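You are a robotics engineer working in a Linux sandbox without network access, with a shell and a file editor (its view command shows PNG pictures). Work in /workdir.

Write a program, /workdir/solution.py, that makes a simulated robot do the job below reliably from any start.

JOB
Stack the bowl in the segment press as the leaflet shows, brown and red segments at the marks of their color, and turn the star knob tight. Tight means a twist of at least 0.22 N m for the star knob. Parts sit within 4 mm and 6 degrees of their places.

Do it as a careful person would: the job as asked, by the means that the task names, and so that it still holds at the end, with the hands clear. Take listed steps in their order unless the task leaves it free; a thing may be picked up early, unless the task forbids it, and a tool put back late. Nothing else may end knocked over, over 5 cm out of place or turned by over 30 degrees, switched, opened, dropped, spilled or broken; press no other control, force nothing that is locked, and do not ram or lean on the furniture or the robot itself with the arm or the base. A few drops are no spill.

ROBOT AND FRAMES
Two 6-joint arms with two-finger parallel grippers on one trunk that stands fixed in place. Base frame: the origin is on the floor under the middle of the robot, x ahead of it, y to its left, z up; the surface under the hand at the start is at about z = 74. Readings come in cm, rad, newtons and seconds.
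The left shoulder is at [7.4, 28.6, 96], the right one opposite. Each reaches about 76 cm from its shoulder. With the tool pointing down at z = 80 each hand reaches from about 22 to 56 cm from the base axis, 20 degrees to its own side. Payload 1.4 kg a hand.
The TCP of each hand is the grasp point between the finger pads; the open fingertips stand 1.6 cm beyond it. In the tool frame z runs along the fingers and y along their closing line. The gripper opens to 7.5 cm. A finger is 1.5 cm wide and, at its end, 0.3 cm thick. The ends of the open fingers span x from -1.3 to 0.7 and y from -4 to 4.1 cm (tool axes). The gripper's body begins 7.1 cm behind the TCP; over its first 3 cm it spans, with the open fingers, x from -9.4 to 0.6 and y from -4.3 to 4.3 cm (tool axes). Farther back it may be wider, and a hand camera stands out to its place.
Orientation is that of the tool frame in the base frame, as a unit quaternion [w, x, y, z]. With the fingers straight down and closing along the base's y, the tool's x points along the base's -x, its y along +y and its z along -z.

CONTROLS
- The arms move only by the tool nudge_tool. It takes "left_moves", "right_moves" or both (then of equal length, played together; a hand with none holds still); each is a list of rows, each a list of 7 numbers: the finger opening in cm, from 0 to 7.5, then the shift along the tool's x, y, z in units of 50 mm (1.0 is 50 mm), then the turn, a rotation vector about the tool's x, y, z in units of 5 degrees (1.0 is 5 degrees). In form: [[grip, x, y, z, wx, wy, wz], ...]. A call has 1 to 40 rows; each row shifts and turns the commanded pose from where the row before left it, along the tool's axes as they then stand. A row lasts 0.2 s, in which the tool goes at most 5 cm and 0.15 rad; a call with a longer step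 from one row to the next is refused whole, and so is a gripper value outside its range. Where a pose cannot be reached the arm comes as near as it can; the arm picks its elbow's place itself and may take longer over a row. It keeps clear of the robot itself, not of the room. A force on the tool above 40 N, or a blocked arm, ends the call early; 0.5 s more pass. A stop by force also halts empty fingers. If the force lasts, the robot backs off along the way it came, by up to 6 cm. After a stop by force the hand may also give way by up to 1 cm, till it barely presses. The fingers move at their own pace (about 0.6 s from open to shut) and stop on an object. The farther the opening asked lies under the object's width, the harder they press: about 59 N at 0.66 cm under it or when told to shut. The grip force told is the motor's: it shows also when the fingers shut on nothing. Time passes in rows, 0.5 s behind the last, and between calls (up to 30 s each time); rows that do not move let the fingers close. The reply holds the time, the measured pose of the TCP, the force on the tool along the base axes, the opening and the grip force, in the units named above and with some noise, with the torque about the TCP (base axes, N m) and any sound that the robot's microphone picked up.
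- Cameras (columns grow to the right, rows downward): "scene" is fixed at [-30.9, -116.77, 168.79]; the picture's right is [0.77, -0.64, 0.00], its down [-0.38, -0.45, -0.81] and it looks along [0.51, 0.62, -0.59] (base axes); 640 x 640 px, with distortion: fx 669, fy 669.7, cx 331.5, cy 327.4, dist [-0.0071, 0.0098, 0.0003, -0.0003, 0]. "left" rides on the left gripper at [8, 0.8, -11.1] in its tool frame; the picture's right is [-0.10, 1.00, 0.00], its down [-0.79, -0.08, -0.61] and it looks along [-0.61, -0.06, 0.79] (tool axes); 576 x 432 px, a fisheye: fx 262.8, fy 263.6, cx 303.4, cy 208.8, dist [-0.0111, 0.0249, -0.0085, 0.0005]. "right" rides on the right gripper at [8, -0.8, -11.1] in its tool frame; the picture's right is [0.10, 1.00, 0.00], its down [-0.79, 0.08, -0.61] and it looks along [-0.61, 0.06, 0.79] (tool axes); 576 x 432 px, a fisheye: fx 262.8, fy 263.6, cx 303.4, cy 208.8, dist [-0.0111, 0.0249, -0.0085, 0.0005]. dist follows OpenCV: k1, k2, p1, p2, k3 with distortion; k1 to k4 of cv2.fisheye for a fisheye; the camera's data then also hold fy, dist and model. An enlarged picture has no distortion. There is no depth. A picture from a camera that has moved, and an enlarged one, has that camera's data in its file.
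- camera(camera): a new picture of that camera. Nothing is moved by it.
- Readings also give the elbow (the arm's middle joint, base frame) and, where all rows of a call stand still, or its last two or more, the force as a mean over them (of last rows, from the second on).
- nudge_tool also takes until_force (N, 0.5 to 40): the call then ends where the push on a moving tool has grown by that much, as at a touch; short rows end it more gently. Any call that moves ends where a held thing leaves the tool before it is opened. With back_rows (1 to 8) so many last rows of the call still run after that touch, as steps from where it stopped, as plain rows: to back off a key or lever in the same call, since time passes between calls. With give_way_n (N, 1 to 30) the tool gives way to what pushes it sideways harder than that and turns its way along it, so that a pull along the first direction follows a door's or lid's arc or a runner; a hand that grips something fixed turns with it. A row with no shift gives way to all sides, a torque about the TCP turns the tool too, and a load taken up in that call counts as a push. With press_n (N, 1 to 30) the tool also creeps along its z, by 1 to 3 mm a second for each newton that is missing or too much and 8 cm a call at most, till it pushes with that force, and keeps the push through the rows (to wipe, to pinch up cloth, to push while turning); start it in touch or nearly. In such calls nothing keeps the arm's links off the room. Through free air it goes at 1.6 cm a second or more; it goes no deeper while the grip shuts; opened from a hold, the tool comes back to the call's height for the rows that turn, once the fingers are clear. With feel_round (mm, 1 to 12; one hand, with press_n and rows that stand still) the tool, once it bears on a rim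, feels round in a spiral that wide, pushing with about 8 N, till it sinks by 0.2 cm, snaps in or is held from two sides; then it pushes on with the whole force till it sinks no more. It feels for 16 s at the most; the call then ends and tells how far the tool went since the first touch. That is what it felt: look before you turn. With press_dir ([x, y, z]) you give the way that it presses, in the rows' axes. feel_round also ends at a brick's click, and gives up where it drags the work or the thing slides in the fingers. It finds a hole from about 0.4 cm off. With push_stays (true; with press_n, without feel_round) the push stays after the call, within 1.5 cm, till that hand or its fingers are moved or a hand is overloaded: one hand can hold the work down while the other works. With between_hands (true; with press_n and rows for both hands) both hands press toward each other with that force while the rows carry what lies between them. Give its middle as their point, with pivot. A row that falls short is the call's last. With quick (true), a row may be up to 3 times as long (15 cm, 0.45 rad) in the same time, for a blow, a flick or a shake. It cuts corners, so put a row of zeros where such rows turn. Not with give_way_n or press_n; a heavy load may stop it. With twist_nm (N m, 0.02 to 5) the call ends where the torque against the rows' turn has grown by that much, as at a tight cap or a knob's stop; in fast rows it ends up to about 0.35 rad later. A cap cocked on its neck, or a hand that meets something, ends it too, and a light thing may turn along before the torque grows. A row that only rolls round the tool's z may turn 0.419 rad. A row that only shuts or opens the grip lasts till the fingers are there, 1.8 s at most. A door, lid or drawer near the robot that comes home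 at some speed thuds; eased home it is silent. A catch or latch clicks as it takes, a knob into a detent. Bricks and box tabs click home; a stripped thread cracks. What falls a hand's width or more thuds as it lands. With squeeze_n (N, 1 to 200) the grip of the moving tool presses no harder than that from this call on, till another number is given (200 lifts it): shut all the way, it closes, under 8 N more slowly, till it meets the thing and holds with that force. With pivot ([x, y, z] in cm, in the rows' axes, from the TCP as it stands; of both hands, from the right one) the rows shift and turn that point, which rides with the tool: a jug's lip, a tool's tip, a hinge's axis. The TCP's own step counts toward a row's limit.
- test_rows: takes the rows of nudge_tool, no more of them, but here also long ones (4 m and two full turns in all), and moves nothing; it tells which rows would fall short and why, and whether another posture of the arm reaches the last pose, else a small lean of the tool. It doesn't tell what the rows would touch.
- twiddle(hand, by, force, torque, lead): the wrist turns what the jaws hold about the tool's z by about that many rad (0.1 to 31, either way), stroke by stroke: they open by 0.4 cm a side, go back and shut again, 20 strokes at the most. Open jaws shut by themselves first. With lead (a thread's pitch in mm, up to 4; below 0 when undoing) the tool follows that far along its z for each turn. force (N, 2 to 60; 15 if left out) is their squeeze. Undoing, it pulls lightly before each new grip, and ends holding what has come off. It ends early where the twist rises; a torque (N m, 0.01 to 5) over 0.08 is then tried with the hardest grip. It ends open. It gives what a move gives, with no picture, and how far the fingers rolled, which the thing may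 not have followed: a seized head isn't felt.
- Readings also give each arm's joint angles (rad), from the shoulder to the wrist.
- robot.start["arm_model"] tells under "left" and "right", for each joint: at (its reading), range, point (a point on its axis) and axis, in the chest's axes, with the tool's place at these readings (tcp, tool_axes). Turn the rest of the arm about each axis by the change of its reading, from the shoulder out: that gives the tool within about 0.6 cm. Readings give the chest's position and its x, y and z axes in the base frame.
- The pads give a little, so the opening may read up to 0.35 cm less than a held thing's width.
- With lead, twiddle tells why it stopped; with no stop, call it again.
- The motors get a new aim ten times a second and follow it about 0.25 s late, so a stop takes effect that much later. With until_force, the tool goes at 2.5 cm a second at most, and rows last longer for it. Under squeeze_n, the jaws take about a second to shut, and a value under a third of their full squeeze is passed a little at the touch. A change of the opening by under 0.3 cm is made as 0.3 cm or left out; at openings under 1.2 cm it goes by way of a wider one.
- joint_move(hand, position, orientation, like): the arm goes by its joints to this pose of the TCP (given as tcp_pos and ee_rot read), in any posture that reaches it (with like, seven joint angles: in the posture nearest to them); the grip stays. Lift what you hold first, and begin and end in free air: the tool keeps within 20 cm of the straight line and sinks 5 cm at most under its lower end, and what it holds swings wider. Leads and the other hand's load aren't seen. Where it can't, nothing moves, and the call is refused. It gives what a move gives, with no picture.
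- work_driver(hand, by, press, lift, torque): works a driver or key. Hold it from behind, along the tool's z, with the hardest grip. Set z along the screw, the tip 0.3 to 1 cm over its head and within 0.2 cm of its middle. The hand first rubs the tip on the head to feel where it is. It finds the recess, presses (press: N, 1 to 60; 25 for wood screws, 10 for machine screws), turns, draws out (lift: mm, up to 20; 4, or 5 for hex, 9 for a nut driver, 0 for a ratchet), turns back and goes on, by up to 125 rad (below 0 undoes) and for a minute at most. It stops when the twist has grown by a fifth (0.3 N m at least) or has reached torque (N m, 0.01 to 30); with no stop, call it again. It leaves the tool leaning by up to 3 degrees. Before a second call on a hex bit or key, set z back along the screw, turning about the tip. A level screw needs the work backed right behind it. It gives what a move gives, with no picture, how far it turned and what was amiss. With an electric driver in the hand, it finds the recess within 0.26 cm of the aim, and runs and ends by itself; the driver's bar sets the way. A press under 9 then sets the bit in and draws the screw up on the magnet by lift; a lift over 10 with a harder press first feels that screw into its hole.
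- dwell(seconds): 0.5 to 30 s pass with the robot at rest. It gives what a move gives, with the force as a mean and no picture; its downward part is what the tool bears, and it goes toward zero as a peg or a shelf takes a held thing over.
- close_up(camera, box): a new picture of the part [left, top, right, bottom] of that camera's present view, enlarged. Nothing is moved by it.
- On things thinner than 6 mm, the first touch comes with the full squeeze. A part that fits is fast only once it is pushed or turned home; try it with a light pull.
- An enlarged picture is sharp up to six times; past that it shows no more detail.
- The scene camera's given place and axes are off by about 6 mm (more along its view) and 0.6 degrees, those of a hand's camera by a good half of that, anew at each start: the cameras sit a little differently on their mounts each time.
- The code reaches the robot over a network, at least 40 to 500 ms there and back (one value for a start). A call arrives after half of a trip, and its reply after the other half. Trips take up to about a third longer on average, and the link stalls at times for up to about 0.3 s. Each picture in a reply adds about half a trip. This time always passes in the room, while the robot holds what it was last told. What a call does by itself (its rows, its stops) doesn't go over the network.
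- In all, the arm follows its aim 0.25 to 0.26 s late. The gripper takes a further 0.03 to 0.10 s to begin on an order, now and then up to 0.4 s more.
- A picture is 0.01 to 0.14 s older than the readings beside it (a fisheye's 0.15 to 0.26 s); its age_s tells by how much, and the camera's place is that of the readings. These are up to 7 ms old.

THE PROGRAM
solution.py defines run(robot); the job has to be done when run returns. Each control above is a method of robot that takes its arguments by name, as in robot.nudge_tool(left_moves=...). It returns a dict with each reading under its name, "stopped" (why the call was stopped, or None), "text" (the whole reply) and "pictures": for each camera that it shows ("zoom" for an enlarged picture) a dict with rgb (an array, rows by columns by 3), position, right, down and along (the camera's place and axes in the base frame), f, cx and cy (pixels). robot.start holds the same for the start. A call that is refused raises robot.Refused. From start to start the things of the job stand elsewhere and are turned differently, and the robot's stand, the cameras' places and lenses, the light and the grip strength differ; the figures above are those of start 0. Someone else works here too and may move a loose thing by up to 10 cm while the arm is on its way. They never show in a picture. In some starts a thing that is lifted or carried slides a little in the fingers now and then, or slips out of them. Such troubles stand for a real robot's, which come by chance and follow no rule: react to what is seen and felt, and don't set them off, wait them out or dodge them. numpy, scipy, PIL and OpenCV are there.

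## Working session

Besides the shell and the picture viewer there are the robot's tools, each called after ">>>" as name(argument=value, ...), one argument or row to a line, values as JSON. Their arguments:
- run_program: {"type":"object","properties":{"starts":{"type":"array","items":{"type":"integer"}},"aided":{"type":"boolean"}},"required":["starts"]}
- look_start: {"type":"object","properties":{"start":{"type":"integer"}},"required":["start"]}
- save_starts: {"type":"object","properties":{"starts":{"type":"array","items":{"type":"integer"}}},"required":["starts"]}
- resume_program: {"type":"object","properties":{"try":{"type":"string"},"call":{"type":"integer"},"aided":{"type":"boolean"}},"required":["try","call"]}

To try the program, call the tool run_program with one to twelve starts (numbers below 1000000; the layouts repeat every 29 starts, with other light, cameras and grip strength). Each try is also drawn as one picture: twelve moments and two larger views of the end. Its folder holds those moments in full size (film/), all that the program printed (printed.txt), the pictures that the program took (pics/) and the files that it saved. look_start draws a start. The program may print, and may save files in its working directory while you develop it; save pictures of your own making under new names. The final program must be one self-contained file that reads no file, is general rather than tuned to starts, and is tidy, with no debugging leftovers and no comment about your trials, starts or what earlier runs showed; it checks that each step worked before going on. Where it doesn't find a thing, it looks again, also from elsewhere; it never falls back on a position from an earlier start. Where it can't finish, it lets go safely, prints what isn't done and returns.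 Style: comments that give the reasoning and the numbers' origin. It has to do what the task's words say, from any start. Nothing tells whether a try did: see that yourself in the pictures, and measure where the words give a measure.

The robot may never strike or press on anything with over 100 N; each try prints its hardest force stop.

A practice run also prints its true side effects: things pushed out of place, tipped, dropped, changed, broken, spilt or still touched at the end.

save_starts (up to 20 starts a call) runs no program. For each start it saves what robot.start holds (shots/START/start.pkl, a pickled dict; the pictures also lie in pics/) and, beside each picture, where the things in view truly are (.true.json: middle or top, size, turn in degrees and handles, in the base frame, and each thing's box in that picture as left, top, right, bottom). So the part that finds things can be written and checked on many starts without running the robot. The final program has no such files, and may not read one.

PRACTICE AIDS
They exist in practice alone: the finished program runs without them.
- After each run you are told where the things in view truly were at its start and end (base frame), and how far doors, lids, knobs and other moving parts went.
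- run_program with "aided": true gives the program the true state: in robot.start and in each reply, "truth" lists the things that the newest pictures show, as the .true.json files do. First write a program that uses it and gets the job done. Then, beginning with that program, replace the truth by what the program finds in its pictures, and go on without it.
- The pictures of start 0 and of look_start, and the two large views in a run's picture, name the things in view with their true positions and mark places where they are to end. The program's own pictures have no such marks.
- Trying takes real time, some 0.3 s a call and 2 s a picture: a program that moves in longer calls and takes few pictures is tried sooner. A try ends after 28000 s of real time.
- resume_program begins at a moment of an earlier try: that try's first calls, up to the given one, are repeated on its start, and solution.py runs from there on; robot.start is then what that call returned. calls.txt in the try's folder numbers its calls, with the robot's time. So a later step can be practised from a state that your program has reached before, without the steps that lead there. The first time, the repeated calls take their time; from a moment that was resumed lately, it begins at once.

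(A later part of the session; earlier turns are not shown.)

```bash
cd /workdir/dev/src; cat 38_find.py 40_chain.py 45_hand.py
```

```text
# ---------------------------------------------------------------------------------------------
# Finding the board and the parts in pictures.
# ---------------------------------------------------------------------------------------------
class Ground:
    """The board of about 86 x 39 cm on the table; its origin is the middle of its top."""

    def __init__(self, views, near):
        """The board is where a frame of the table's green fits round a field without green."""
        cell, corner, self.half = 0.25, np.asarray(near[:2]) - [45, 75], np.array([19.5, 43.0])
        picture, seen = from_above(views, BOARD, corner, (400, 600), cell)
        red_green, green_blue = np.moveaxis(chroma(picture, [1, 1, 1]), -1, 0)
        green = (red_green < -0.07) & (red_green - green_blue < -0.2)
        votes, best = (seen * np.where(green, 1, -0.5)).astype(np.float32), -np.inf
        for yaw in np.arange(-12, 12.1, 0.5) * DEG:
            local = (np.stack(np.mgrid[-130:131, -205:206], -1) * cell) @ turn(Z * yaw)[:2, :2]
            outside = (np.abs(local) - self.half).max(-1)
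            scores = cv2.matchTemplate(votes, (np.sign(outside) * (np.abs(outside) < 3)).astype(np.float32),
                                       cv2.TM_CCORR)
            if scores.max() > best:
                best, index = scores.max(), np.unravel_index(scores.argmax(), scores.shape)
                self.pose = pose(turn(Z * yaw), [*(corner + cell * np.add(index, [130, 205])), BOARD])
        # The table reaches toward the robot as far as most of what is seen before the board is green.
        local = (corner + cell * np.argwhere(seen) - self.pose[:2, 3]) @ self.pose[:2, :2]
        votes = np.where(green[seen], 1, -0.7) * (np.abs(local[:, 1]) < 50)
        front = max(np.arange(-33, -23, 0.25), key=lambda x: votes[local[:, 0] > x].sum() - 3 * x)
        self.field = Solids([prism_corners(rectangle(front, 26, -58, 58), -9, 9)])

    def trim(self, views):
        """Move each edge to where the board's grey ends."""
        edges, offsets = np.zeros((2, 2)), np.arange(-2.5, 2.5, 0.1)
        for axis, side in np.ndindex(2, 2):
            along = np.arange(2 - self.half[1 - axis], self.half[1 - axis] - 2, 0.5)
            local = np.zeros((len(offsets), len(along), 3))
            local[..., axis], local[..., 1 - axis] = (2 * side - 1) * (self.half[axis] + offsets[:, None]), along
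            votes = -0.01 * np.sign(offsets)
            for view in views:
                pixels = view.project(carry(self.pose, local))
                column, row = np.moveaxis(np.clip(pixels, 0, view.size - 1).astype(int), -1, 0)
                grey = view.mask("grey")[row, column] & (view.smooth[row, column, 1] > 0.4 * view.grey[1])
                votes += (view.shows(pixels).all(0) * (grey - 0.3)).sum(1)
            edges[axis, side] = self.half[axis] + offsets[np.cumsum(votes).argmax()] + 0.1
        self.pose, self.half = self.pose @ shift([*(edges[:, 1] - edges[:, 0]) / 2, 0]), edges.mean(1)
        self.corners = np.c_[np.multiply(rectangle(-1, 1, -1, 1), self.half), np.zeros(4)]
        self.solids = Solids([prism_corners(self.corners[:, :2], TABLE - BOARD, 0)])

    def outside(self, points):
        """How far points lie outside the board's outline; negative over it."""
        return (np.abs(carry(inverse(self.pose), points)[..., :2]) - self.half).max(-1)

    def level(self, points):
        return np.where(self.outside(points) < 0, BOARD, TABLE)

    def bears(self, kind, T):
        """Whether a part lies plainly on the board or on the table, away from the step between them."""
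        height = T[2, 3] - kind.drop(T) - self.level(T[:3, 3])
        return kind.nearest_rest(T)[1] < 0.06 and abs(height) < 0.7 and abs(self.outside(T[:3, 3])) > 0.8

    def grey(self, views):
        """The board's colour in these views; most of it is bare."""
        points = carry(self.pose, [[x, y, 0] for x in range(-18, 19) for y in range(-42, 43)])
        pixels = [(view, view.project(points)) for view in views]
        colours = np.vstack([view.rgb[tuple(p[view.shows(p)].astype(int).T[::-1])] for view, p in pixels]) + 4.0
        hues = chroma(colours, [1, 1, 1])
        return np.median(colours[np.abs(hues - np.median(hues, 0)).max(1) < 0.06], 0)

    def holds(self, points):
        """Whether parts may lie there: on the board or on a strip of the table round it."""
        return self.field.distance(carry(inverse(self.pose), points)) < 0

    def region(self, view, test):
        """The pixels whose point at the board's height passes a test."""
        points = view.on_level(np.stack(np.mgrid[2:view.size:4, 2:view.size:4][::-1], -1), BOARD)
        passed = test(points.reshape(-1, 3)).reshape(points.shape[:2]).astype(np.uint8)
        return cv2.resize(passed, (view.size, view.size), interpolation=cv2.INTER_NEAREST) > 0

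    def colour(self, view, colour):
        """Which pixels have a material's colour, and which of them cannot be told from the board's edge.

        Steel and black are greys. They stand out against the table, and against the board by their brightness.
        """
        if colour not in view.maps:
            if colour in HUES:
                mask = view.mask(colour)
            else:
                value, board = view.smooth.mean(-1), self.region(view, lambda points: self.outside(points) < 0)
                grey, reach = view.mask("grey"), int(5 * view.scale(view.on_level(np.full(2, view.size / 2), BOARD)))
                bare = (grey & board).astype(np.float32) + 1e-3
                for _ in range(2):
                    around = cv2.blur(value * bare, (2 * reach + 1,) * 2) / cv2.blur(bare, (2 * reach + 1,) * 2)
                    bare *= np.where(np.abs(value - around) < 0.15 * around, 1, 0.1)
                if colour == "black":
                    mask = grey & (value < np.where(board, 0.75 * around, 0.7 * view.grey[1]))
                    mask |= value < 0.3 * view.grey[1]  # too dark to have a hue of its own
                else:
                    mask = np.where(board, (value > 1.12 * around) & (grey | view.mask("green")), grey & (value > 40))
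            rim = self.rim(view) if colour in ("maple", "steel") else np.zeros_like(mask)
            view.maps[colour] = mask, rim & ~(mask & (value > 1.12 * around)) if colour == "steel" else rim
        return view.maps[colour]

    def rim(self, view):
        """The pixels of the board's edge, whose plywood looks like maple."""
        mask = np.zeros((view.size, view.size), np.uint8)
        for a, b in zip(self.corners, np.roll(self.corners, -1, 0)):
            line = carry(self.pose, np.linspace(a, b, 30))
            line = line[(line - view.eye) @ view.pose[:3, 2] > 4]
            facing = np.cross(self.pose[:3, :3] @ (b - a), Z) @ (view.eye - carry(self.pose, a)) > 0
            for piece in zip(line, line[1:]):
                pixels = view.project(np.vstack([piece, piece - Z * (BOARD - TABLE) * facing]))
                hull = cv2.convexHull(np.clip(pixels, -3000, 3000).astype(np.int32))
                cv2.fillConvexPoly(mask, hull, 1)
                cv2.polylines(mask, [hull], True, 1, int(np.clip(0.9 * view.scale(piece[0]), 1, 100)))
        return mask > 0


def in_line(view, point, radius, bodies):
    """The bodies that overlap, as the camera sees them, a ball round a point."""
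    ray, out = unit(point - view.eye), []
    for solids, T in bodies:
        middle = carry(T, solids.middle) - view.eye
        if middle @ ray > -solids.radius and norm(np.cross(middle, ray)) < solids.radius + 1.2 * radius:
            out.append((solids, T))
    return out


def covered(view, bodies, grown=0.0):
    """The pixels that show the bodies, or lie within grown cm of them."""
    mask = np.zeros((view.size, view.size), np.uint8)
    for solids, T in bodies:
        middle = carry(T, solids.middle)
        if (middle - view.eye) @ view.pose[:3, 2] > 0.6 * solids.radius:
            pixels = 2 * int(min(grown * view.scale(middle), 25)) + 1
            mask |= cv2.dilate(view.silhouette(solids, T), np.ones((pixels, pixels)))
    return mask > 0


def band_round(silhouette, pixels):
    return cv2.dilate(silhouette, np.ones((2 * pixels + 3,) * 2)) - cv2.dilate(silhouette, np.ones((3, 3)))


def stability(kind, T, ground, bodies):
    """Up to 1, how well a pose could last: the part is borne, propped if it leans, and not inside another."""
    corners = carry(T, kind.solids.points)
    from_bodies = min([apart((kind.solids, T), body, 3) for body in bodies], default=3)
    air = min((corners[:, 2] - ground.level(corners)).min(), from_bodies)
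    # Leaning on the board's edge, its middle is beside the board.
    propped = from_bodies < 0.5 or -0.33 < ground.outside(T[:3, 3]) / kind.radius < 1.2
    lean = 0 if propped else kind.nearest_rest(T)[1]
    return np.interp(air, [0.7, 2.0], [1, 0.55]) * np.interp(lean, [0.08, 0.25], [1, 0.72]) * \
        np.interp(from_bodies, [-1.0, -0.4], [0.75, 1])


def rate(view, kind, fit, others, ground):
    """A fit's score from 0 to 1: its edges match, it has its colour, and that colour ends with it."""
    silhouette = view.silhouette(kind.solids, fit.pose)
    mask, rim = ground.colour(view, kind.colour)
    judged = (view.blind == 0) & ~others & ~rim
    inside = (cv2.erode(silhouette, np.ones((3, 3))) > 0) & judged
    if inside.sum() <= 0.3 * silhouette.sum() or not fit.count:
        return 0.0
    fill, whole = min(1.0, 0.1 + mask[inside].mean()), 1 - 0.4 * (others | (view.blind > 0))[silhouette > 0].mean()
    if kind is WASHER:  # it mirrors its surroundings, and seen edge-on it is like any corner of the board
        plain = (view.mask("grey") | view.mask("green"))[inside].mean()
        facing = abs(unit(view.eye - fit.pose[:3, 3]) @ fit.pose[:3, 2])
        return whole * fit.match * min(1, 0.2 + plain) * min(1, 0.85 + 0.3 * fill) * min(1, 0.55 + 1.3 * facing)
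    band = (band_round(silhouette, max(2, int(0.4 * view.scale(fit.pose[:3, 3])))) > 0) & judged
    spill = (mask & band).sum() / max(band.sum(), 1)
    return whole * (0.3 + 0.7 * fit.match) * fill * (1 - (0.3 if kind is KNOB else 0.6) * spill)


def orientations(kind, leaning, rests=None):
    """Poses on z = 0 in which the part may lie; leaning ones are tipped over an edge."""
    poses = []
    for down in kind.rests[:rests]:
        repeats = kind.folds if abs(down[2]) > 0.99 else 1 + kind.flips * (abs(down[0]) > 0.99)
        yaws = np.arange(0, 360 / repeats, min(15, 120 / repeats) * (1 + leaning)) if repeats else [0]
        poses += [kind.lying(down, yaw * DEG) for yaw in yaws]
    if leaning:
        tilt = np.arctan2(1.5, 1.1 * kind.radius)
        turned = [turn(polar(tilt, way)) @ T[:3, :3] for T in poses for way in POCKETS[::2]]
        poses = [pose(R, Z * kind.drop(R)) for R in turned]
    return poses


def search(view, kind, point, reach, bodies, ground, guesses=None):
    """The best fit of a part within reach of a point, from any rest or from the guessed poses.

    Outlines are compared in a small picture. Parts at the board's edge or on the press may lean.
    """
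    small = view.towards(point, kind.radius + reach + 1.2, np.clip(45 / kind.radius, 9, 18))
    bodies = in_line(view, point, kind.radius + reach, bodies)
    in_front = [(solids, T) for solids, T in bodies if solids is not PRESS.solids]
    others, scale = covered(small, in_front), small.scale(point)
    mask, rim = ground.colour(small, kind.colour)
    colour = np.where((small.blind > 0) | others | rim, 0.4, mask).astype(np.float32)
    uneven = abs(ground.outside(point)) < kind.radius or point[2] > BOARD + kind.half + 1.5

    def best_of(poses, tilt, tries=5):
        ranked = []
        for T in poses:
            silhouette, cut = small.silhouette(kind.solids, T), int(reach * scale)
            template = silhouette - 0.7 * band_round(silhouette, int(0.5 * scale)).astype(np.float32)
            fills = cv2.matchTemplate(colour, template[cut:-cut, cut:-cut], cv2.TM_CCORR) / silhouette.sum()
            shifts = np.subtract(cv2.minMaxLoc(fills)[3], cut) + square_grid(4, 2)
            shifts = square_grid(cut, 2) if kind is WASHER else shifts
            scores = edge_scores(Outline(small, kind.shape, T, most=90), shifts, 3)
            scores += 0.15 * fills[tuple((shifts + cut).T[::-1])] if kind is WASHER else fills.max()
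            ranked.append((scores.max(), swung(small, T, shifts[scores.argmax()])))
        fits = []
        for _, T in sorted(ranked, key=lambda entry: -entry[0])[:tries]:
            spread = [1.5, 1.5, 1.0 if uneven else 0.25, tilt, tilt, 0.3]
            if guesses is None and not uneven:
                T[:3, 3] = small.on_level(small.project(T[:3, 3]), ground.level(point) + kind.drop(T))
            if tilt > 0.1:
                T = fit_edges(small, kind.shape, T, spread, 9, bodies).pose
            fit = fit_edges(small, kind.shape, T, spread, 6, bodies)
            fit.score = rate(small, kind, fit, others, ground) * stability(kind, fit.pose, ground, bodies)
            fits.append(fit)
        return max(fits, key=lambda fit: fit.score), tilt

    def laid(poses):
        floor = max(ground.level(point), point[2] - kind.half - 1.0) if uneven else ground.level(point)
        return [pose(T[:3, :3], small.on_level(small.centre, floor + T[2, 3])) for T in poses]

    poses = guesses or laid(orientations(kind, False))
    fit, tilt = best_of(poses, 0.015)
    if uneven:
        # A free tilt always fits better, the more so if it can hide the washer's faint flank.
        loose, handicap = [best_of(poses, 0.2)], 0.7 if kind is WASHER else 0.2
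        if guesses is None and max(fit.score, loose[0][0].score) < 0.85:
            loose.append(best_of(laid(orientations(kind, True)), 0.2, 12))
        fit, tilt = max([(fit, tilt)] + loose, key=lambda entry: entry[0].score - handicap * entry[1])
    if fit.count and view.scale(point) > 1.2 * scale:
        spread = [1.5, 1.5, 1.0 if uneven else 0.25, tilt, tilt, 0.3]
        fine = fit_edges(view, kind.shape, fit.pose, spread, int(2.5 * view.scale(point) / scale), bodies)
        fit.pose, fit.information = fine.pose, fine.information
    return fit


def resting_point(view, pixel, kind, bodies, ground):
    """Where a part's middle is, if it shows at that pixel and rests on the ground or on a body."""
    points = view.on_level(np.tile(pixel, (60, 1)), np.linspace(BOARD + 14, TABLE, 60)[:, None])
    under = points - Z * kind.half
    borne = under[:, 2] <= ground.level(points) + 0.15
    for solids, T in bodies:
        borne |= solids.distance(carry(inverse(T), under)) < -0.05
    return points[borne.argmax()]


def seeds(view, kind, bodies, ground, anywhere):
    """Places in a view where a part may be that the bodies do not explain: (promise, point, reach).

    The press and its marks show many colours, so it is searched only if the part may be anywhere.
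    """
    mask, rim = ground.colour(view, kind.colour)
    alike = [other.solids for other in STOCK if other.colour == kind.colour]
    known = [(solids, T) for solids, T in bodies if not anywhere or solids in alike]
    free = ground.region(view, ground.holds) & (view.blind == 0) & ~covered(view, known, 0.5)
    masks = [mask & ~rim & free]
    if kind is WASHER:  # a sharp edge parts it from a patch of light beside it, and its hole is a dark spot
        masks.append(masks[0] & (np.hypot(*(slope[..., 0] for slope in view.slopes)) < 0.02))
        value, cm = view.smooth[..., 1], view.scale(view.on_level(np.full(2, view.size / 2), BOARD))
        kernel = cv2.getStructuringElement(cv2.MORPH_ELLIPSE, (int(np.clip(1.8 * cm, 9, 61)),) * 2)
        spots = (value < 0.45 * cv2.morphologyEx(value, cv2.MORPH_CLOSE, kernel)) & view.mask("grey") & free
        masks.append(cv2.dilate(cv2.morphologyEx(spots.astype(np.uint8), cv2.MORPH_OPEN, np.ones((3, 3))), kernel) > 0)
    border = cv2.dilate(np.pad(view.blind[2:-2, 2:-2], 2, constant_values=1), np.ones((5, 5))) > 0
    found = []
    for mask in masks:
        opened = cv2.morphologyEx(mask.astype(np.uint8), cv2.MORPH_OPEN, np.ones((3, 3)))
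        _, labels, boxes, _ = cv2.connectedComponentsWithStats(opened)
        for label in 1 + np.flatnonzero(boxes[1:, 4] > 25):
            x, y, width, height, area = boxes[label]
            point = resting_point(view, [x + width / 2, y + height / 2], kind, bodies if anywhere else [], ground)
            scale, cut = view.scale(point), label in labels[border]
            size = max(width, height) / scale / 2
            if size < 2.5 * kind.radius + 3 and area / scale ** 2 > 0.4 * kind.radius ** 2:
                promise = (0.4 if cut else 1) / norm(point - view.eye)
                found.append((promise, point, np.clip(size - 0.7 * kind.radius, 1.6, 5) + 2 * cut))
    return found


def discover(views, kind, bodies, ground, least=0.55, anywhere=False):
    """Fits of all parts of a kind that the views show besides the bodies, the best first."""
    found, tried = [], []
    for _ in range(3):  # parts that touch form one blob, which gives them up one after the other
        known = list(bodies) + [(kind.solids, fit.pose) for fit in found]
        places = [(*seed, view) for view in views for seed in seeds(view, kind, known, ground, anywhere)]
        before = len(found)
        for _, point, reach, view in sorted(places, key=lambda place: -place[0])[:30]:
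            if any(norm(point - fit.pose[:3, 3]) < kind.radius for fit in found[before:]) or \
                    any(view is old and norm(point - spot) < 0.7 for old, spot in tried):
                continue
            tried.append((view, point))
            fit = search(view, kind, point, reach, list(bodies) + [(kind.solids, f.pose) for f in found], ground)
            apart = all(norm(fit.pose[:3, 3] - other.pose[:3, 3]) > max(1.9, 0.8 * kind.radius) for other in found)
            if fit.score > least and apart and ground.holds(fit.pose[None, :3, 3])[0]:
                found.append(fit)
        if len(found) == before:
            break
    return sorted(found, key=lambda fit: -fit.score)
# ---------------------------------------------------------------------------------------------
# Kinematics of one arm, from robot.start["arm_model"].
# ---------------------------------------------------------------------------------------------
JOINTS = [0, 1, 3, 4, 5, 6]  # the third of the seven readings belongs to no joint


def turns(axis, angles):
    """Rotation matrices about one axis, for many angles."""
    K = np.cross(np.eye(3), axis)
    angles = np.asarray(angles)[..., None, None]
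    return np.eye(3) + np.sin(angles) * K + (1 - np.cos(angles)) * (K @ K)


def angle_about(axis, a, b):
    return np.arctan2(np.cross(a, b) @ axis, (a * b).sum(-1) - (a @ axis) * (b @ axis))


def apply(matrices, vectors):
    return np.einsum("...ij,...j->...i", matrices, vectors)


class Chain:
    """Base turn, three parallel pitch joints, wrist yaw and roll."""

    def __init__(self, start, side):
        model = start["arm_model"][side]
        chest = pose(Rotation.from_matrix(np.array(start["chest axes"]).T).as_matrix(), start["chest position"])
        self.at = np.array(model["at"])[JOINTS]
        self.low, self.high = np.array(model["range"])[JOINTS].T
        self.points = carry(chest, np.array(model["point"])[JOINTS])
        self.axes = unit(np.array(model["axis"])[JOINTS]) @ chest[:3, :3].T
        self.tool = chest @ pose(Rotation.from_matrix(np.array(model["tool_axes"]).T).as_matrix(), model["tcp"])
        self.wrist = self.points[5] + self.axes[5] * ((self.points[4] - self.points[5]) @ self.axes[5])
        # The elbow stays bent by 20 degrees; nearer to straight, small steps would take large turns.
        self.bend = angle_about(self.axes[1], self.points[2] - self.points[1], self.points[3] - self.points[2])
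        self.low[2] = self.at[2] - self.bend + 20 * DEG

    def links(self, q):
        """The motion of each link from where the model has it."""
        T, out = np.eye(4), []
        for point, axis, angle in zip(self.points, self.axes, q - self.at):
            R = turn(axis * angle)
            T = T @ pose(R, point - R @ point)
            out.append(T)
        return out

    def forward(self, q):
        return self.links(q)[-1] @ self.tool

    def joint_points(self, q):
        return np.array([carry(T, p) for T, p in zip(self.links(q), self.points)])

    def balls(self, q):
        """The centres of balls of 4.5 cm radius that fill the forearm and the two wrist motors."""
        links, points = self.links(q), self.joint_points(q)
        motor = carry(links[3], self.points[4] + 3.3 * unit(self.points[4] - self.wrist))
        return np.vstack([np.linspace(points[2], points[3], 6), motor, carry(links[3], self.wrist)])

    def jacobian(self, q):
        links = self.links(q)
        axes = np.array([T[:3, :3] @ a for T, a in zip(links, self.axes)])
        levers = (links[-1] @ self.tool)[:3, 3] - [carry(T, p) for T, p in zip(links, self.points)]
        return np.vstack([np.cross(axes, levers).T, axes.T])

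    def backward(self, tools):
        """The joint angles (elbow up) for one or many tool poses; not a number beyond the arm's length."""
        (a1, n, _, _, a5, a6), (p1, p2, p3, p4, _, _) = self.axes, self.points
        motion = np.asarray(tools) @ inverse(self.tool)
        wrist = apply(motion[..., :3, :3], self.wrist) + motion[..., :3, 3]
        t1 = angle_about(a1, self.wrist - p1, wrist - p1)
        undo = turns(a1, -t1)
        rest = undo @ motion[..., :3, :3]
        roll_axis = rest @ a6
        way = np.sign(n @ np.cross(a5, a6))
        t5 = np.arcsin(np.clip(way * roll_axis @ n, -1, 1)) - np.arcsin(way * a6 @ n)
        pitch = angle_about(n, turns(a5, t5) @ a6, roll_axis)
        t6 = angle_about(a6, a5, turns(a5, -t5) @ turns(n, -pitch) @ rest @ a5)
        reach = p1 + apply(undo, wrist - p1) - turns(n, pitch) @ (self.wrist - p4) - p2
        upper, fore = p3 - p2, p4 - p3
        cosine = ((reach ** 2).sum(-1) - upper @ upper - fore @ fore) / (2 * norm(upper) * norm(fore))
        t3 = np.arccos(np.where(np.abs(cosine) < 1, cosine, np.nan)) - self.bend
        t2 = angle_about(n, upper + turns(n, t3) @ fore, reach)
        q = self.at + np.stack([t1, t2, t3, pitch - t2 - t3, t5, t6], -1)
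        middle = (self.low + self.high) / 2
        return middle + wrap(q - middle)

    def leeway(self, q):
        """How far the joints are from the nearest end of a range."""
        return np.nan_to_num(np.minimum(q - self.low, self.high - q).min(-1), nan=-9.0)

    def nearest(self, tool, q, low, high):
        """Joint angles between low and high that bring the TCP to its place, with the least lean of the tool."""
        weight = np.array([1, 1, 1, 2, 2, 2.0])
        for _ in range(25):
            miss, J = weight * gap(self.forward(q), tool), weight[:, None] * self.jacobian(q)
            pull = J.T @ miss
            J[:, ((q <= low) & (pull < 0)) | ((q >= high) & (pull > 0))] = 0
            step = np.linalg.solve(J.T @ J + 0.5 * np.eye(6), J.T @ miss)
            q = np.clip(q + step * min(1, 0.3 / max(np.abs(step).max(), 1e-9)), low, high)
            if np.abs(step).max() < 1e-3:
                break
        return q


# ---------------------------------------------------------------------------------------------
# The gripper in its tool frame, from the data sheet and from pictures of it.
# ---------------------------------------------------------------------------------------------
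TIP = 1.6
FINGER_FRONT = 0.62
# Sections of a finger: z, x of its back edge, and its inner and outer face's distance from the pad.
FINGER = [(TIP, -0.47, 0.0, 0.28), (0.2, -1.74, 0.01, 0.52), (-1.15, -2.97, 0.09, 0.75), (-4.05, -5.6, 0.1, 1.96),
          (-5.5, -9.4, 0.1, 2.45), (-7.1, -9.4, 0.1, 2.45)]


def finger_solids(opening):
    return [np.array([[x, side * (opening / 2 + y), z] for z, back, inner, outer in pair
                      for x in (back, FINGER_FRONT) for y in (inner, outer)])
            for side in (-1, 1) for pair in (FINGER[0:3:2], FINGER[2:4], FINGER[3:6:2], FINGER[4:6])]


def finger_outline(opening):
    """The lines along which the hand's camera sees the fingers against the background."""
    line = [(-4.83, 0.22, -3.2), (-1.74, 0.01, 0.2), (-0.47, 0.01, TIP), (0.61, 0.01, TIP), (0.61, 0.278, TIP),
            (0.63, 0.754, -1.15), (0.63, 1.96, -4.05)]
    lines = [(np.array(line) + Y * opening / 2) * [1, side, 1] for side in (-1, 1)]
    edges = [(a, b, X, X, False) for points in lines for a, b in zip(points, points[1:])]
    return Shape(edges, [box(-9, 0, -4, 4, -10, -8)], spacing=0.1)


@functools.lru_cache(maxsize=None)
def hand_solids(tenths, side):
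    """Fingers at an opening in mm, the body, the camera on its stalk, the roll motor and a socket."""
    camera = np.array([8, 0.8 if side == "left" else -0.8, -11.1])
    cube = box(-1.3, 1.3, -1.3, 1.3, -1.4, 1.3) @ turn(Y * 142 * DEG).T + camera
    stalk = [end + corner for end in ([-2, 0, -12.6], camera + [0.4, 0, -0.6])
             for corner in box(0, 0.1, -0.7, 0.7, -0.7, 0.7)]
    return Solids(finger_solids(tenths / 10) + [
        box(-9.5, 0.7, -4.4, 4.4, -9.4, -6.5), cube, stalk,
        prism_corners(regular(3.3, 8), -21, -9.4) - 4.4 * X, box(-9.5, -7, -2, 2, -12, -9.4)])


def hand(opening, side):
    return hand_solids(int(round(10 * np.clip(opening, 0, 7.5))), side)
```

```bash
cd /workdir/dev/src; cat 50_arm.py 55_room.py
```

```text
# ---------------------------------------------------------------------------------------------
# One arm: where it truly is, how it is moved, and its camera.
# ---------------------------------------------------------------------------------------------
class Arm:
    """Joint angles come in three sorts: aim is commanded, read is told, joints is what they truly are.

    errors, which the Gauge finds, holds six joint offsets, a shift of the whole arm, and for each joint the
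    share of its lag (aim less read) by which its link lags further, unseen by the motor.
    """

    def __init__(self, robot, side):
        self.robot, self.side = robot, side
        self.chain = Chain(robot.start, side)
        self.errors, self.learnt = np.zeros(15), np.zeros((2, 6))
        self.note(robot.start)
        self.aim, self.grip, self.anchored, self.interrupted = self.read.copy(), 7.5, False, None
        self.other, self.load = None, None  # the other arm, and the plan by which this one holds a part
        self.lens = robot.start["pictures"][side]
        self.mount = inverse(self.read_pose) @ camera_pose(self.lens)
        self.foot = self.chain.points[0]
        self.grey = np.full(3, 140.0)  # the board's colour as this camera sees it, once that is measured

    def note(self, reply):
        w, x, y, z = reply[self.side + "_ee_rot"]
        self.read_pose = pose(Rotation.from_quat([x, y, z, w]).as_matrix(), reply[self.side + "_tcp_pos"])
        # The TCP's pose is told more finely than the joint angles are, except with the arm stretched out.
        coarse, fine = np.array(reply[self.side + "_joint angles"])[JOINTS], self.chain.backward(self.read_pose)
        self.read = fine if np.abs(np.nan_to_num(fine) - coarse).max() < 0.004 else coarse
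        self.opening, self.squeeze = reply[self.side + "_opening"], reply[self.side + "_gripper_force"]
        self.force = np.array(reply.get(self.side + "_mean force", reply[self.side + "_force"]))
        self.torque = np.array(reply[self.side + "_torque"])
        self.reply = reply

    def joints_at(self, read, aim):
        return read + self.errors[:6] - self.errors[9:] * (aim - read)

    @property
    def joints(self):
        return self.joints_at(self.read, self.aim)

    def tool_at(self, q):
        return shift(self.errors[6:9]) @ self.chain.forward(q)

    def joints_for(self, tools):
        return self.chain.backward(shift(-self.errors[6:9]) @ tools)

    def leeway(self, q):
        return self.chain.leeway(q - self.errors[:6])

    def nearest(self, tool, q, leeway=0.08):
        """Joint angles near q that bring the TCP to a pose's place, leaning the tool where it has to."""
        offsets = self.errors[:6]
        low, high = self.chain.low + offsets + leeway, self.chain.high + offsets - leeway
        return self.chain.nearest(shift(-self.errors[6:9]) @ tool, q, low, high)

    @property
    def tool(self):
        return self.tool_at(self.joints)

    def camera_at(self, read, aim):
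        return self.tool_at(self.joints_at(read, aim)) @ self.mount

    @property
    def camera(self):
        return self.tool @ self.mount

    def anchor(self):
        """Make the commanded pose known: joint_move sets it outright, while rows only add to it."""
        T = self.chain.forward(self.aim)
        x, y, z, w = Rotation.from_matrix(T[:3, :3]).as_quat().tolist()
        with contextlib.suppress(self.robot.Refused):  # then it is tried again before the next move
            self.note(self.robot.joint_move(hand=self.side, position=T[:3, 3].tolist(), orientation=[w, x, y, z],
                                            like=np.insert(self.aim, 2, 0).tolist()))
            self.anchored = True

    def rows(self, aims, pace):
        """Rows through a chain of aims, at pace times the longest step allowed, easing in and out."""
        aims = np.array([self.aim] + list(aims))
        lengths = [0.0]
        for a, b in zip(aims, aims[1:]):
            steps = np.array([self.chain.jacobian(a + t * (b - a)) @ (b - a) for t in (0, 0.33, 0.67, 1)])
            lengths.append(lengths[-1] + max(np.linalg.norm(steps[:, :3], axis=1).max() / 5,
                                             np.linalg.norm(steps[:, 3:], axis=1).max() / 0.15, 1e-6))
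        whole = lengths[-1] / (0.93 * pace)
        weights = np.r_[0.5, np.ones(int(np.ceil(whole - 1.2))), 0.5, 0.2] if whole > 2 else np.ones(int(whole) + 1)
        rows, T = [], self.chain.forward(self.aim)
        for s in np.cumsum(weights) / weights.sum() * lengths[-1]:
            aim = np.array([np.interp(s, lengths, column) for column in aims.T])
            step = inverse(T) @ self.chain.forward(aim)
            rows.append((aim, np.r_[step[:3, 3] / 5, turn_vector(step[:3, :3]) / (5 * DEG)].tolist()))
            T = self.chain.forward(aim)
        return rows

    def play(self, rows, **options):
        """Send rows in calls of 40 at the most. Returns why the arm was stopped, if it was."""
        if not self.anchored:
            self.anchor()
        for first in range(0, len(rows), 40):
            batch = rows[first:first + 40]
            moves = [[float(self.grip)] + row for _, row in batch]
            self.note(self.robot.nudge_tool(**{self.side + "_moves": moves}, **options))
            self.aim = batch[-1][0]
            astray = np.abs(self.aim - self.read).max() > 0.17  # friction and a load leave half of that at most
            short = astray or any("short" in key for key in self.reply)
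            self.interrupted = self.reply["stopped"] or ("fell short" if short else None)
            if self.interrupted:  # a stop resets the commanded poses of both arms
                self.aim, self.anchored, self.other.anchored = self.read.copy(), False, False
                self.anchor()
                return self.interrupted
        return None

    def lag(self, q, way):
        """The lag that friction leaves after moving that way; the shoulder's grows with the arm's reach."""
        points = self.chain.joint_points(q)
        friction = np.array([7.5, max(0.8 * norm((points[5] - points[1])[:2]) - 4, 6), 18, 19, 16, 14])
        return (friction * way + [0, -4, -2.5, 0, 0, 0]) / 1000 + np.where(way > 0, *self.learnt)

    def aim_for(self, q, ways):
        return q - self.errors[:6] + (1 + self.errors[9:]) * self.lag(q, ways)

    def follow(self, path, pace=0.7, still=2, free=True, **options):
        """Go through a list of true joint angles, leading each joint by its lag.

        After a move through free air, what the lags turned out to be is kept for the next small one.
        """
        aims, last, ways = [], self.joints, np.zeros(6)
        aim = np.clip(self.aim, self.aim_for(last, -np.ones(6)), self.aim_for(last, np.ones(6)))
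        for q in path:
            moving = np.abs(q - last) > 0.0008
            ways = np.where(moving, np.sign(q - last), ways)
            aim = np.where(moving, self.aim_for(q, ways), aim)
            aims.append(np.clip(aim, self.chain.low + 0.003, self.chain.high - 0.003))
            last = np.where(moving, q, last)
        far = np.abs(last - self.joints).max() > 0.25
        stopped = self.play(self.rows(aims, pace) + [(aims[-1], [0.0] * 6)] * still, **options)
        if free and not stopped:
            surprise = self.aim - self.read - self.lag(last, ways)
            self.learnt += 0.7 * surprise * [ways > 0, ways < 0]
            self.learnt = np.clip(self.learnt * (0.4 if far else 1), -0.012, 0.012)
        return stopped

    def trace(self, tools, pace, **options):
        """Move the tool through a list of poses, leaning it where one cannot be reached."""
        path = [self.joints]
        for T in tools:
            q = self.joints_for(T)
            path.append(q if self.leeway(q) > 0.01 else self.nearest(T, path[-1], 0.04))
        return self.follow(path[1:], pace, **options)

    def glide(self, goal, pace=0.35, **options):
        """Move the tool along a straight line."""
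        step = gap(self.tool, goal)
        shares = np.linspace(0, 1, int(norm(step[:3]) / 2.5) + 2)[1:]
        return self.trace([nudged(self.tool, share * step) for share in shares], pace, **options)

    def correct(self, goal, weights=(1, 1, 0.4, 4, 4, 4), point=None, pace=0.3, free=True):
        """One small move toward a pose, judged at a point that rides with the tool. Each joint that moves
        misses by some mrad, the more so if it turns back, so few are moved. Returns whether any was."""
        q, lever = self.joints, np.eye(6)
        if point is not None:
            lever[:3, 3:] = np.cross(point - self.tool[:3, 3], np.eye(3))
        lever *= np.array(weights)[:, None]
        miss, J = lever @ gap(self.tool, goal), lever @ self.chain.jacobian(q)
        options = []
        for chosen in np.ndindex((2,) * 6):
            step = np.linalg.lstsq(J * chosen, miss, rcond=1e-6)[0]
            turning = np.sign(step) != np.sign(self.aim - self.read)
            scatter = np.linalg.norm(J, axis=0) * chosen * np.where(turning, 0.0025, 0.0012)
            if not any(chosen) or self.leeway(q + step) > 0.01:
                options.append((norm(miss - J @ step) ** 2 + norm(scatter) ** 2, chosen, step))
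        _, chosen, step = min(options, key=lambda option: option[0])
        if any(chosen):
            self.follow([q + step], pace, free=free)
        return any(chosen)

    def settle(self, goal, within, tries=3):
        for _ in range(tries):
            miss = gap(self.tool, goal)
            if norm(miss * [1, 1, 1, 4, 4, 4]) < within or not self.correct(goal, (1, 1, 1, 4, 4, 4)):
                break

    def set_grip(self, opening, **options):
        self.grip = opening
        return self.play([(self.aim, [0.0] * 6)], **options)

    def window(self, low, high):
        """An enlarged picture between two corners, given as slopes off the camera's axis."""
        f, centre, size = self.lens["f"], np.array([self.lens["cx"], self.lens["cy"]]), self.lens["rgb"].shape[1::-1]
        # The enlargement spans the box's corners after undistorting, so the box is found by iteration.
        # The lens is close enough to an ideal fisheye for that.
        box = np.arctan([low, high])
        for _ in range(12):
            corners = np.array([[x, y] for x in box[:, 0] for y in box[:, 1]])
            angles = np.maximum(np.linalg.norm(corners, axis=1, keepdims=True), 1e-6)
            slopes = corners * np.tan(np.minimum(angles, 1.4)) / angles
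            box = box + 0.7 * (np.arctan([low, high]) - np.arctan([slopes.min(0), slopes.max(0)]))
            box = np.clip(box, -centre / f, (size - centre) / f)
        reply = self.robot.close_up(camera=self.side, box=(centre + f * box).ravel().tolist())
        picture = reply["pictures"]["zoom"]
        view = View(picture["rgb"], picture["f"], [picture["cx"], picture["cy"]], self.camera, self.grey)
        view.blind = cv2.dilate(view.silhouette(hand(self.opening, self.side), self.tool, 9), np.ones((7, 7)))
        view.arm, view.readings = self, (self.read, self.aim)
        return view

    def look_round(self):
        """A wide picture of what lies under and round the fingers."""
        return self.window([-0.68, -1.0], [0.68, 0.36])

    def look(self, points, least=0.2):
        """An enlarged picture of some points."""
        local = carry(inverse(self.camera), points)
        slopes = np.clip(local[:, :2] / np.maximum(local[:, 2:], 1), [-1.5, -1.05], [1.5, 0.4])
        middle, half = (slopes.min(0) + slopes.max(0)) / 2, max(np.ptp(slopes, axis=0).max(), least) / 2
        return self.window(middle - half, middle + half)

    def look_at(self, point, radius):
        return self.look([point + polar(radius, angle) for angle in POCKETS])

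    def find_mount(self):
        """Find how the camera sits on the hand from the outline of the fingers, which must be empty."""
        view = self.window([-0.55, -0.55], [0.55, 0.55])
        view.pose, view.blind = self.mount, np.zeros_like(view.blind)
        shape, spread = finger_outline(self.opening), [0.5, 0.3, 0.5, 0.005, 0.005, 0.005]
        fit = max((fit_edges(view, shape, T, spread, 20, prior=np.eye(4))
                   for T in slide_onto_edges(view, shape, np.eye(4), 0.7)), key=lambda fit: fit.match)
        if fit.match > 0.7:
            self.mount = inverse(fit.pose) @ self.mount
        return fit.match > 0.7


class Gauge:
    """A Kalman filter over the errors of both arms and the press's x, y and yaw, fed with views of the press."""

    def __init__(self, arms):
        # Offsets that add up to the stated 2 to 6 degrees; the first joint has by far the most play.
        mean = [0, 0, -0.015, -0.015, 0, 0, -0.6, 0, 0.3, 0.33, 0.04, 0.03, 0.08, 0.08, 0.1]
        spread = [0.015, 0.01, 0.015, 0.04, 0.035, 0.045, 1.2, 0.4, 0.3, 0.1, 0.03, 0.03, 0.06, 0.06, 0.06]
        self.arms, self.state = arms, np.r_[mean, mean, 0, 0, 0]
        self.covariance = np.diag(np.square(np.r_[spread, spread, 1, 1, 1]))
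        for number, arm in enumerate(arms):
            arm.errors = self.state[15 * number:15 * number + 15]

    @property
    def press(self):
        return pose(turn(Z * self.state[32]), [self.state[30], self.state[31], BOARD])

    def forget_press(self, T):
        self.state[30:] = T[0, 3], T[1, 3], yaw_of(T)
        self.covariance[30:], self.covariance[:, 30:] = 0, 0
        self.covariance[30:, 30:] = np.diag([25, 25, 0.1])

    def slopes(self, arm, point):
        """How a pose that the arm's camera sees at a point moves with the state, and how far it strays besides."""
        lever, H, first = np.eye(6), np.zeros((6, 33)), 15 * self.arms.index(arm)
        lever[:3, 3:] = np.cross(point - arm.tool[:3, 3], np.eye(3))
        J = lever @ arm.chain.jacobian(arm.joints)
        H[:, first:first + 15] = np.c_[J, np.eye(6)[:, :3], -J * (arm.aim - arm.read)]
        # What this model of an arm leaves unexplained is about 0.8 mm and 0.2 degrees at the tool.
        return H, lever @ np.diag([0.08 ** 2] * 3 + [0.0035 ** 2] * 3) @ lever.T

    def take(self, H, noise, miss, gate):
        """One step of the filter, unless the measurement is too unlikely. Returns whether it was taken."""
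        weight = np.linalg.inv(H @ self.covariance @ H.T + noise)
        likely = miss @ weight @ miss < gate
        if likely:
            gain = self.covariance @ H.T @ weight
            self.state += gain @ miss
            self.covariance -= gain @ H @ self.covariance
        return likely

    def update(self, arm, view, fit):
        """Take in a fit of the press to a view that the arm has just taken; both move to the new camera pose."""
        seen = inverse(view.pose) @ fit.pose
        T = arm.camera @ seen
        H, noise = self.slopes(arm, T[:3, 3])
        H[[0, 1, 5], [30, 31, 32]] = -1
        noise += np.linalg.inv(fit.information + 1e-3 * np.eye(6))
        if not self.take(H, noise, gap(T, self.press), 60):  # it may have been moved
            self.forget_press(T)
            self.take(H, noise, gap(T, self.press), 100)
        view.pose, fit.pose = arm.camera, arm.camera @ seen

    def level(self, arm, view, fit, height):
        """Take in that a part seen from close by has its middle at a known height. Its size tells that to 1.5 mm."""
        seen = inverse(view.pose) @ fit.pose
        T = arm.camera @ seen
        H, noise = self.slopes(arm, T[:3, 3])
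        self.take(H[2:3], noise[2:3, 2:3] + 0.15 ** 2, np.array([height - T[2, 3]]), 16)
        view.pose, fit.pose = arm.camera, arm.camera @ seen
# ---------------------------------------------------------------------------------------------
# What stands where, and ways through it.
# ---------------------------------------------------------------------------------------------
FIXED = np.eye(4)
HOVER = 4.5  # from this much higher, the hand's camera sees a part past the fingertips
TABLE_TOP = Solids([box(-20, 130, -130, 130, TABLE - 10, TABLE)])
# The shelf that carries the arms, the mast behind it, and the two turrets.
TRUNK = Solids([box(-8, 16.4, -44, 44, 78, 85.8), box(-10, 1, -6, 6, 85, 180),
                *(prism_corners(regular(6.5, 8), 85, 101) + [6, y, 0] for y in (-30, 30))])
# Until the table has been seen, the hands keep above the press's rod and before the leaflet.
UNSEEN = Solids([box(16, 130, -130, 130, TABLE, 92.5), box(60, 130, -130, 130, 92, 102)])
# Behind the board stand a tray and the leaflet, which leans back by 22 degrees.
BEHIND = Solids([[[x, y, z] for y in (-60, 60) for x, z in ((-0.3, 2.5), (8.5, 26), (40, 26), (40, 2.5))]])


class Thing:
    """A part and where it was last seen. One that sits in the press has a seat, its pose on the press."""

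    def __init__(self, kind, T):
        self.kind, self.pose, self.seat = kind, T, None
        self.lost, self.hunted, self.failures = T is None, False, 0
        self.spurned = []  # the tool's poses in attempts to pick it up from where it lies

    @property
    def body(self):
        return self.kind.solids, self.pose


def raised(arm, q, height):
    T = arm.tool_at(q)
    return q if T[2, 3] > height else arm.nearest(shift(Z * (height - T[2, 3])) @ T, q)


def over(arm, start, goal, free):
    """The lowest way that goes up, across and down, if there is one."""
    if free(start, goal):
        return [goal]
    for height in (85, 88, 92, 96, 100, 105):
        up, down = raised(arm, start, height), raised(arm, goal, height)
        for way in ([up, goal], [down, goal], [up, down, goal]):
            if all(free(a, b) for a, b in zip([start] + way, way)):
                return way
    return None


def around(arm, start, goal, free):
    """A way found by growing a tree of short legs from each end until the two see each other."""
    random, trees = np.random.default_rng(0), [[[start]], [[goal]]]
    for attempt in range(240):
        tree, opposite = trees[attempt % 2], trees[1 - attempt % 2]
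        way = tree[random.integers(len(tree))]
        q = way[-1] + random.normal(size=6) * [0.2, 0.15, 0.2, 0.3, 0.2, 0.5] * random.uniform(0.3, 1.5)
        q = raised(arm, q, arm.tool_at(way[-1])[2, 3])
        if arm.leeway(q) > 0.04 and free(way[-1], q):
            tree.append(way + [q])
            nearest = min(opposite, key=lambda other_way: norm(other_way[-1] - q))
            if free(q, nearest[-1]):
                first, second = (nearest, tree[-1]) if attempt % 2 else (tree[-1], nearest)
                return first[1:] + second[::-1]
    return None


class Room:
    def __init__(self, arms):
        self.arms, self.things, self.press, self.ground = arms, [], None, None

    def move_press(self, T):
        self.press = T
        for thing in self.things:
            if thing.seat is not None:
                thing.pose = T @ thing.seat

    def bodies(self, but=None):
        for arm in self.arms:
            if arm.load:
                arm.load.thing.pose = arm.tool @ inverse(arm.load.grip)
        return [(PRESS.solids, self.press)] + [t.body for t in self.things if t is not but and not t.lost]

    def lift(self, thing):
        """How far a part is raised before it is carried off; one that may be round the rod has to clear it."""
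        over_rod = BOARD + ROD_TOP + 1.2 - thing.pose[2, 3] + thing.kind.drop(thing.pose)
        return max(HOVER, over_rod) if norm((thing.pose - self.press)[:2, 3]) < 0.7 * thing.kind.radius else HOVER

    def obstacles(self, but=None):
        if self.ground is None:
            return [(TRUNK, FIXED), (UNSEEN, FIXED)]
        ground = self.ground
        # A part that lies behind the board shows that there is room for it.
        back = 0 if but is None else carry(inverse(ground.pose), but.pose[:3, 3])[0] + 3
        behind = ground.pose @ shift(X * max(ground.half[0], back))
        return [(ground.solids, ground.pose), *self.bodies(but), (TABLE_TOP, FIXED), (TRUNK, FIXED), (BEHIND, behind)]

    def clearance(self, arm, q, opening, obstacles, most, held=None, enough=-np.inf):
        """The least distance of the arm, and of what it holds, from the obstacles; it stops under enough."""
        tool, balls, gripper = arm.tool_at(q), arm.chain.balls(q) + arm.errors[6:9], hand(opening, arm.side)
        movers = [(gripper, tool)] + ([(held.thing.kind.solids, tool @ inverse(held.grip))] if held else [])
        for solids, T in obstacles:
            if solids.radius > 9:
                most = min(most, solids.distance(carry(inverse(T), balls)).min() - 4.5)
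            for mover in movers:
                most = apart((solids, T), mover, most)
            if most < enough:
                return most
        # The robot guards its body by the commanded pose, which leads the read one, and with a bulkier hand.
        return apart((TRUNK, FIXED), (gripper, arm.chain.forward(q - arm.errors[:6])), most + 1.3) - 1.3

    def route(self, arm, goal):
        """A list of joint angles that ends with the goal, or None, and whether there is room to go fast.

        The arm cuts corners by about 1 cm, and things are known to 1 cm. So it keeps 2.2 cm away where it can,
        and gains distance as it leaves a tight place; along the press's rod it cannot.
        """
        held, start = arm.load, arm.joints
        opening = arm.opening if held else max(arm.opening, arm.grip)
        obstacles = self.obstacles(held and held.thing) + [(hand(arm.other.opening, arm.other.side), arm.other.tool)]
        ends = [(arm.tool_at(q)[:3, 3], self.clearance(arm, q, opening, obstacles, 2.2, held)) for q in (start, goal)]

        def free(a, b, margin, gain, loss):
            count = int(np.abs(b - a) @ [50, 50, 45, 25, 20, 13] / 2.5) + 2
            for t in sorted(np.linspace(0, 1, count), key=lambda t: (7.7 * t + 0.15) % 1):
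                q = a + t * (b - a)
                place = arm.tool_at(q)[:3, 3]
                need = min(margin, *(least * (1 - loss) - 0.15 + gain * norm(place - end) for end, least in ends))
                if self.clearance(arm, q, opening, obstacles, margin, held, need) < need:
                    return False
            return True

        roomy, narrow, tight = (functools.partial(free, margin=margin, gain=gain, loss=loss)
                                for margin, gain, loss in ((2.2, 0.2, 0), (2.2, 0.05, 0.25), (1.0, 0.02, 0.6)))
        for finder, test in ((over, roomy), (over, narrow), (around, roomy), (around, narrow), (over, tight),
                             (around, tight)):
            way = finder(arm, start, goal, test)
            if way:
                return way, test is roomy
        return None, False

    def free_spots(self, thing, count=14):
        """Places on the board, spread out, at which a part can be put down."""
        ground, radius = self.ground, thing.kind.radius
        spots = carry(ground.pose, [[x, y, 0] for x in np.arange(-18, 18, 1.5) for y in np.arange(-42, 42, 1.5)])
        room = np.minimum(PRESS.solids.distance(carry(inverse(self.press), spots + Z)), 2 - ground.outside(spots))
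        for solids, T in self.bodies(thing)[1:]:
            room = np.minimum(room, np.linalg.norm((spots - T[:3, 3])[:, :2], axis=1) - 0.9 * solids.radius)
        room -= radius
        reach = np.sort([np.linalg.norm((spots - arm.foot)[:, :2], axis=1) for arm in self.arms], 0)
        # Roomy places that both arms reach come first.
        merit = np.minimum(room, 4.5) - 0.1 * np.maximum(reach[1] - 45, 0) - 0.2 * np.maximum(reach[0] - 42, 0)
        merit[(room < 1.2) | (ground.outside(spots) > -0.6 * radius - 1.5)] = -np.inf
        chosen = []
        while len(chosen) < count and merit.max() > -np.inf:
            chosen.append(spots[merit.argmax()])
            merit[np.linalg.norm(spots - chosen[-1], axis=1) < 6] = -np.inf
        return chosen
```

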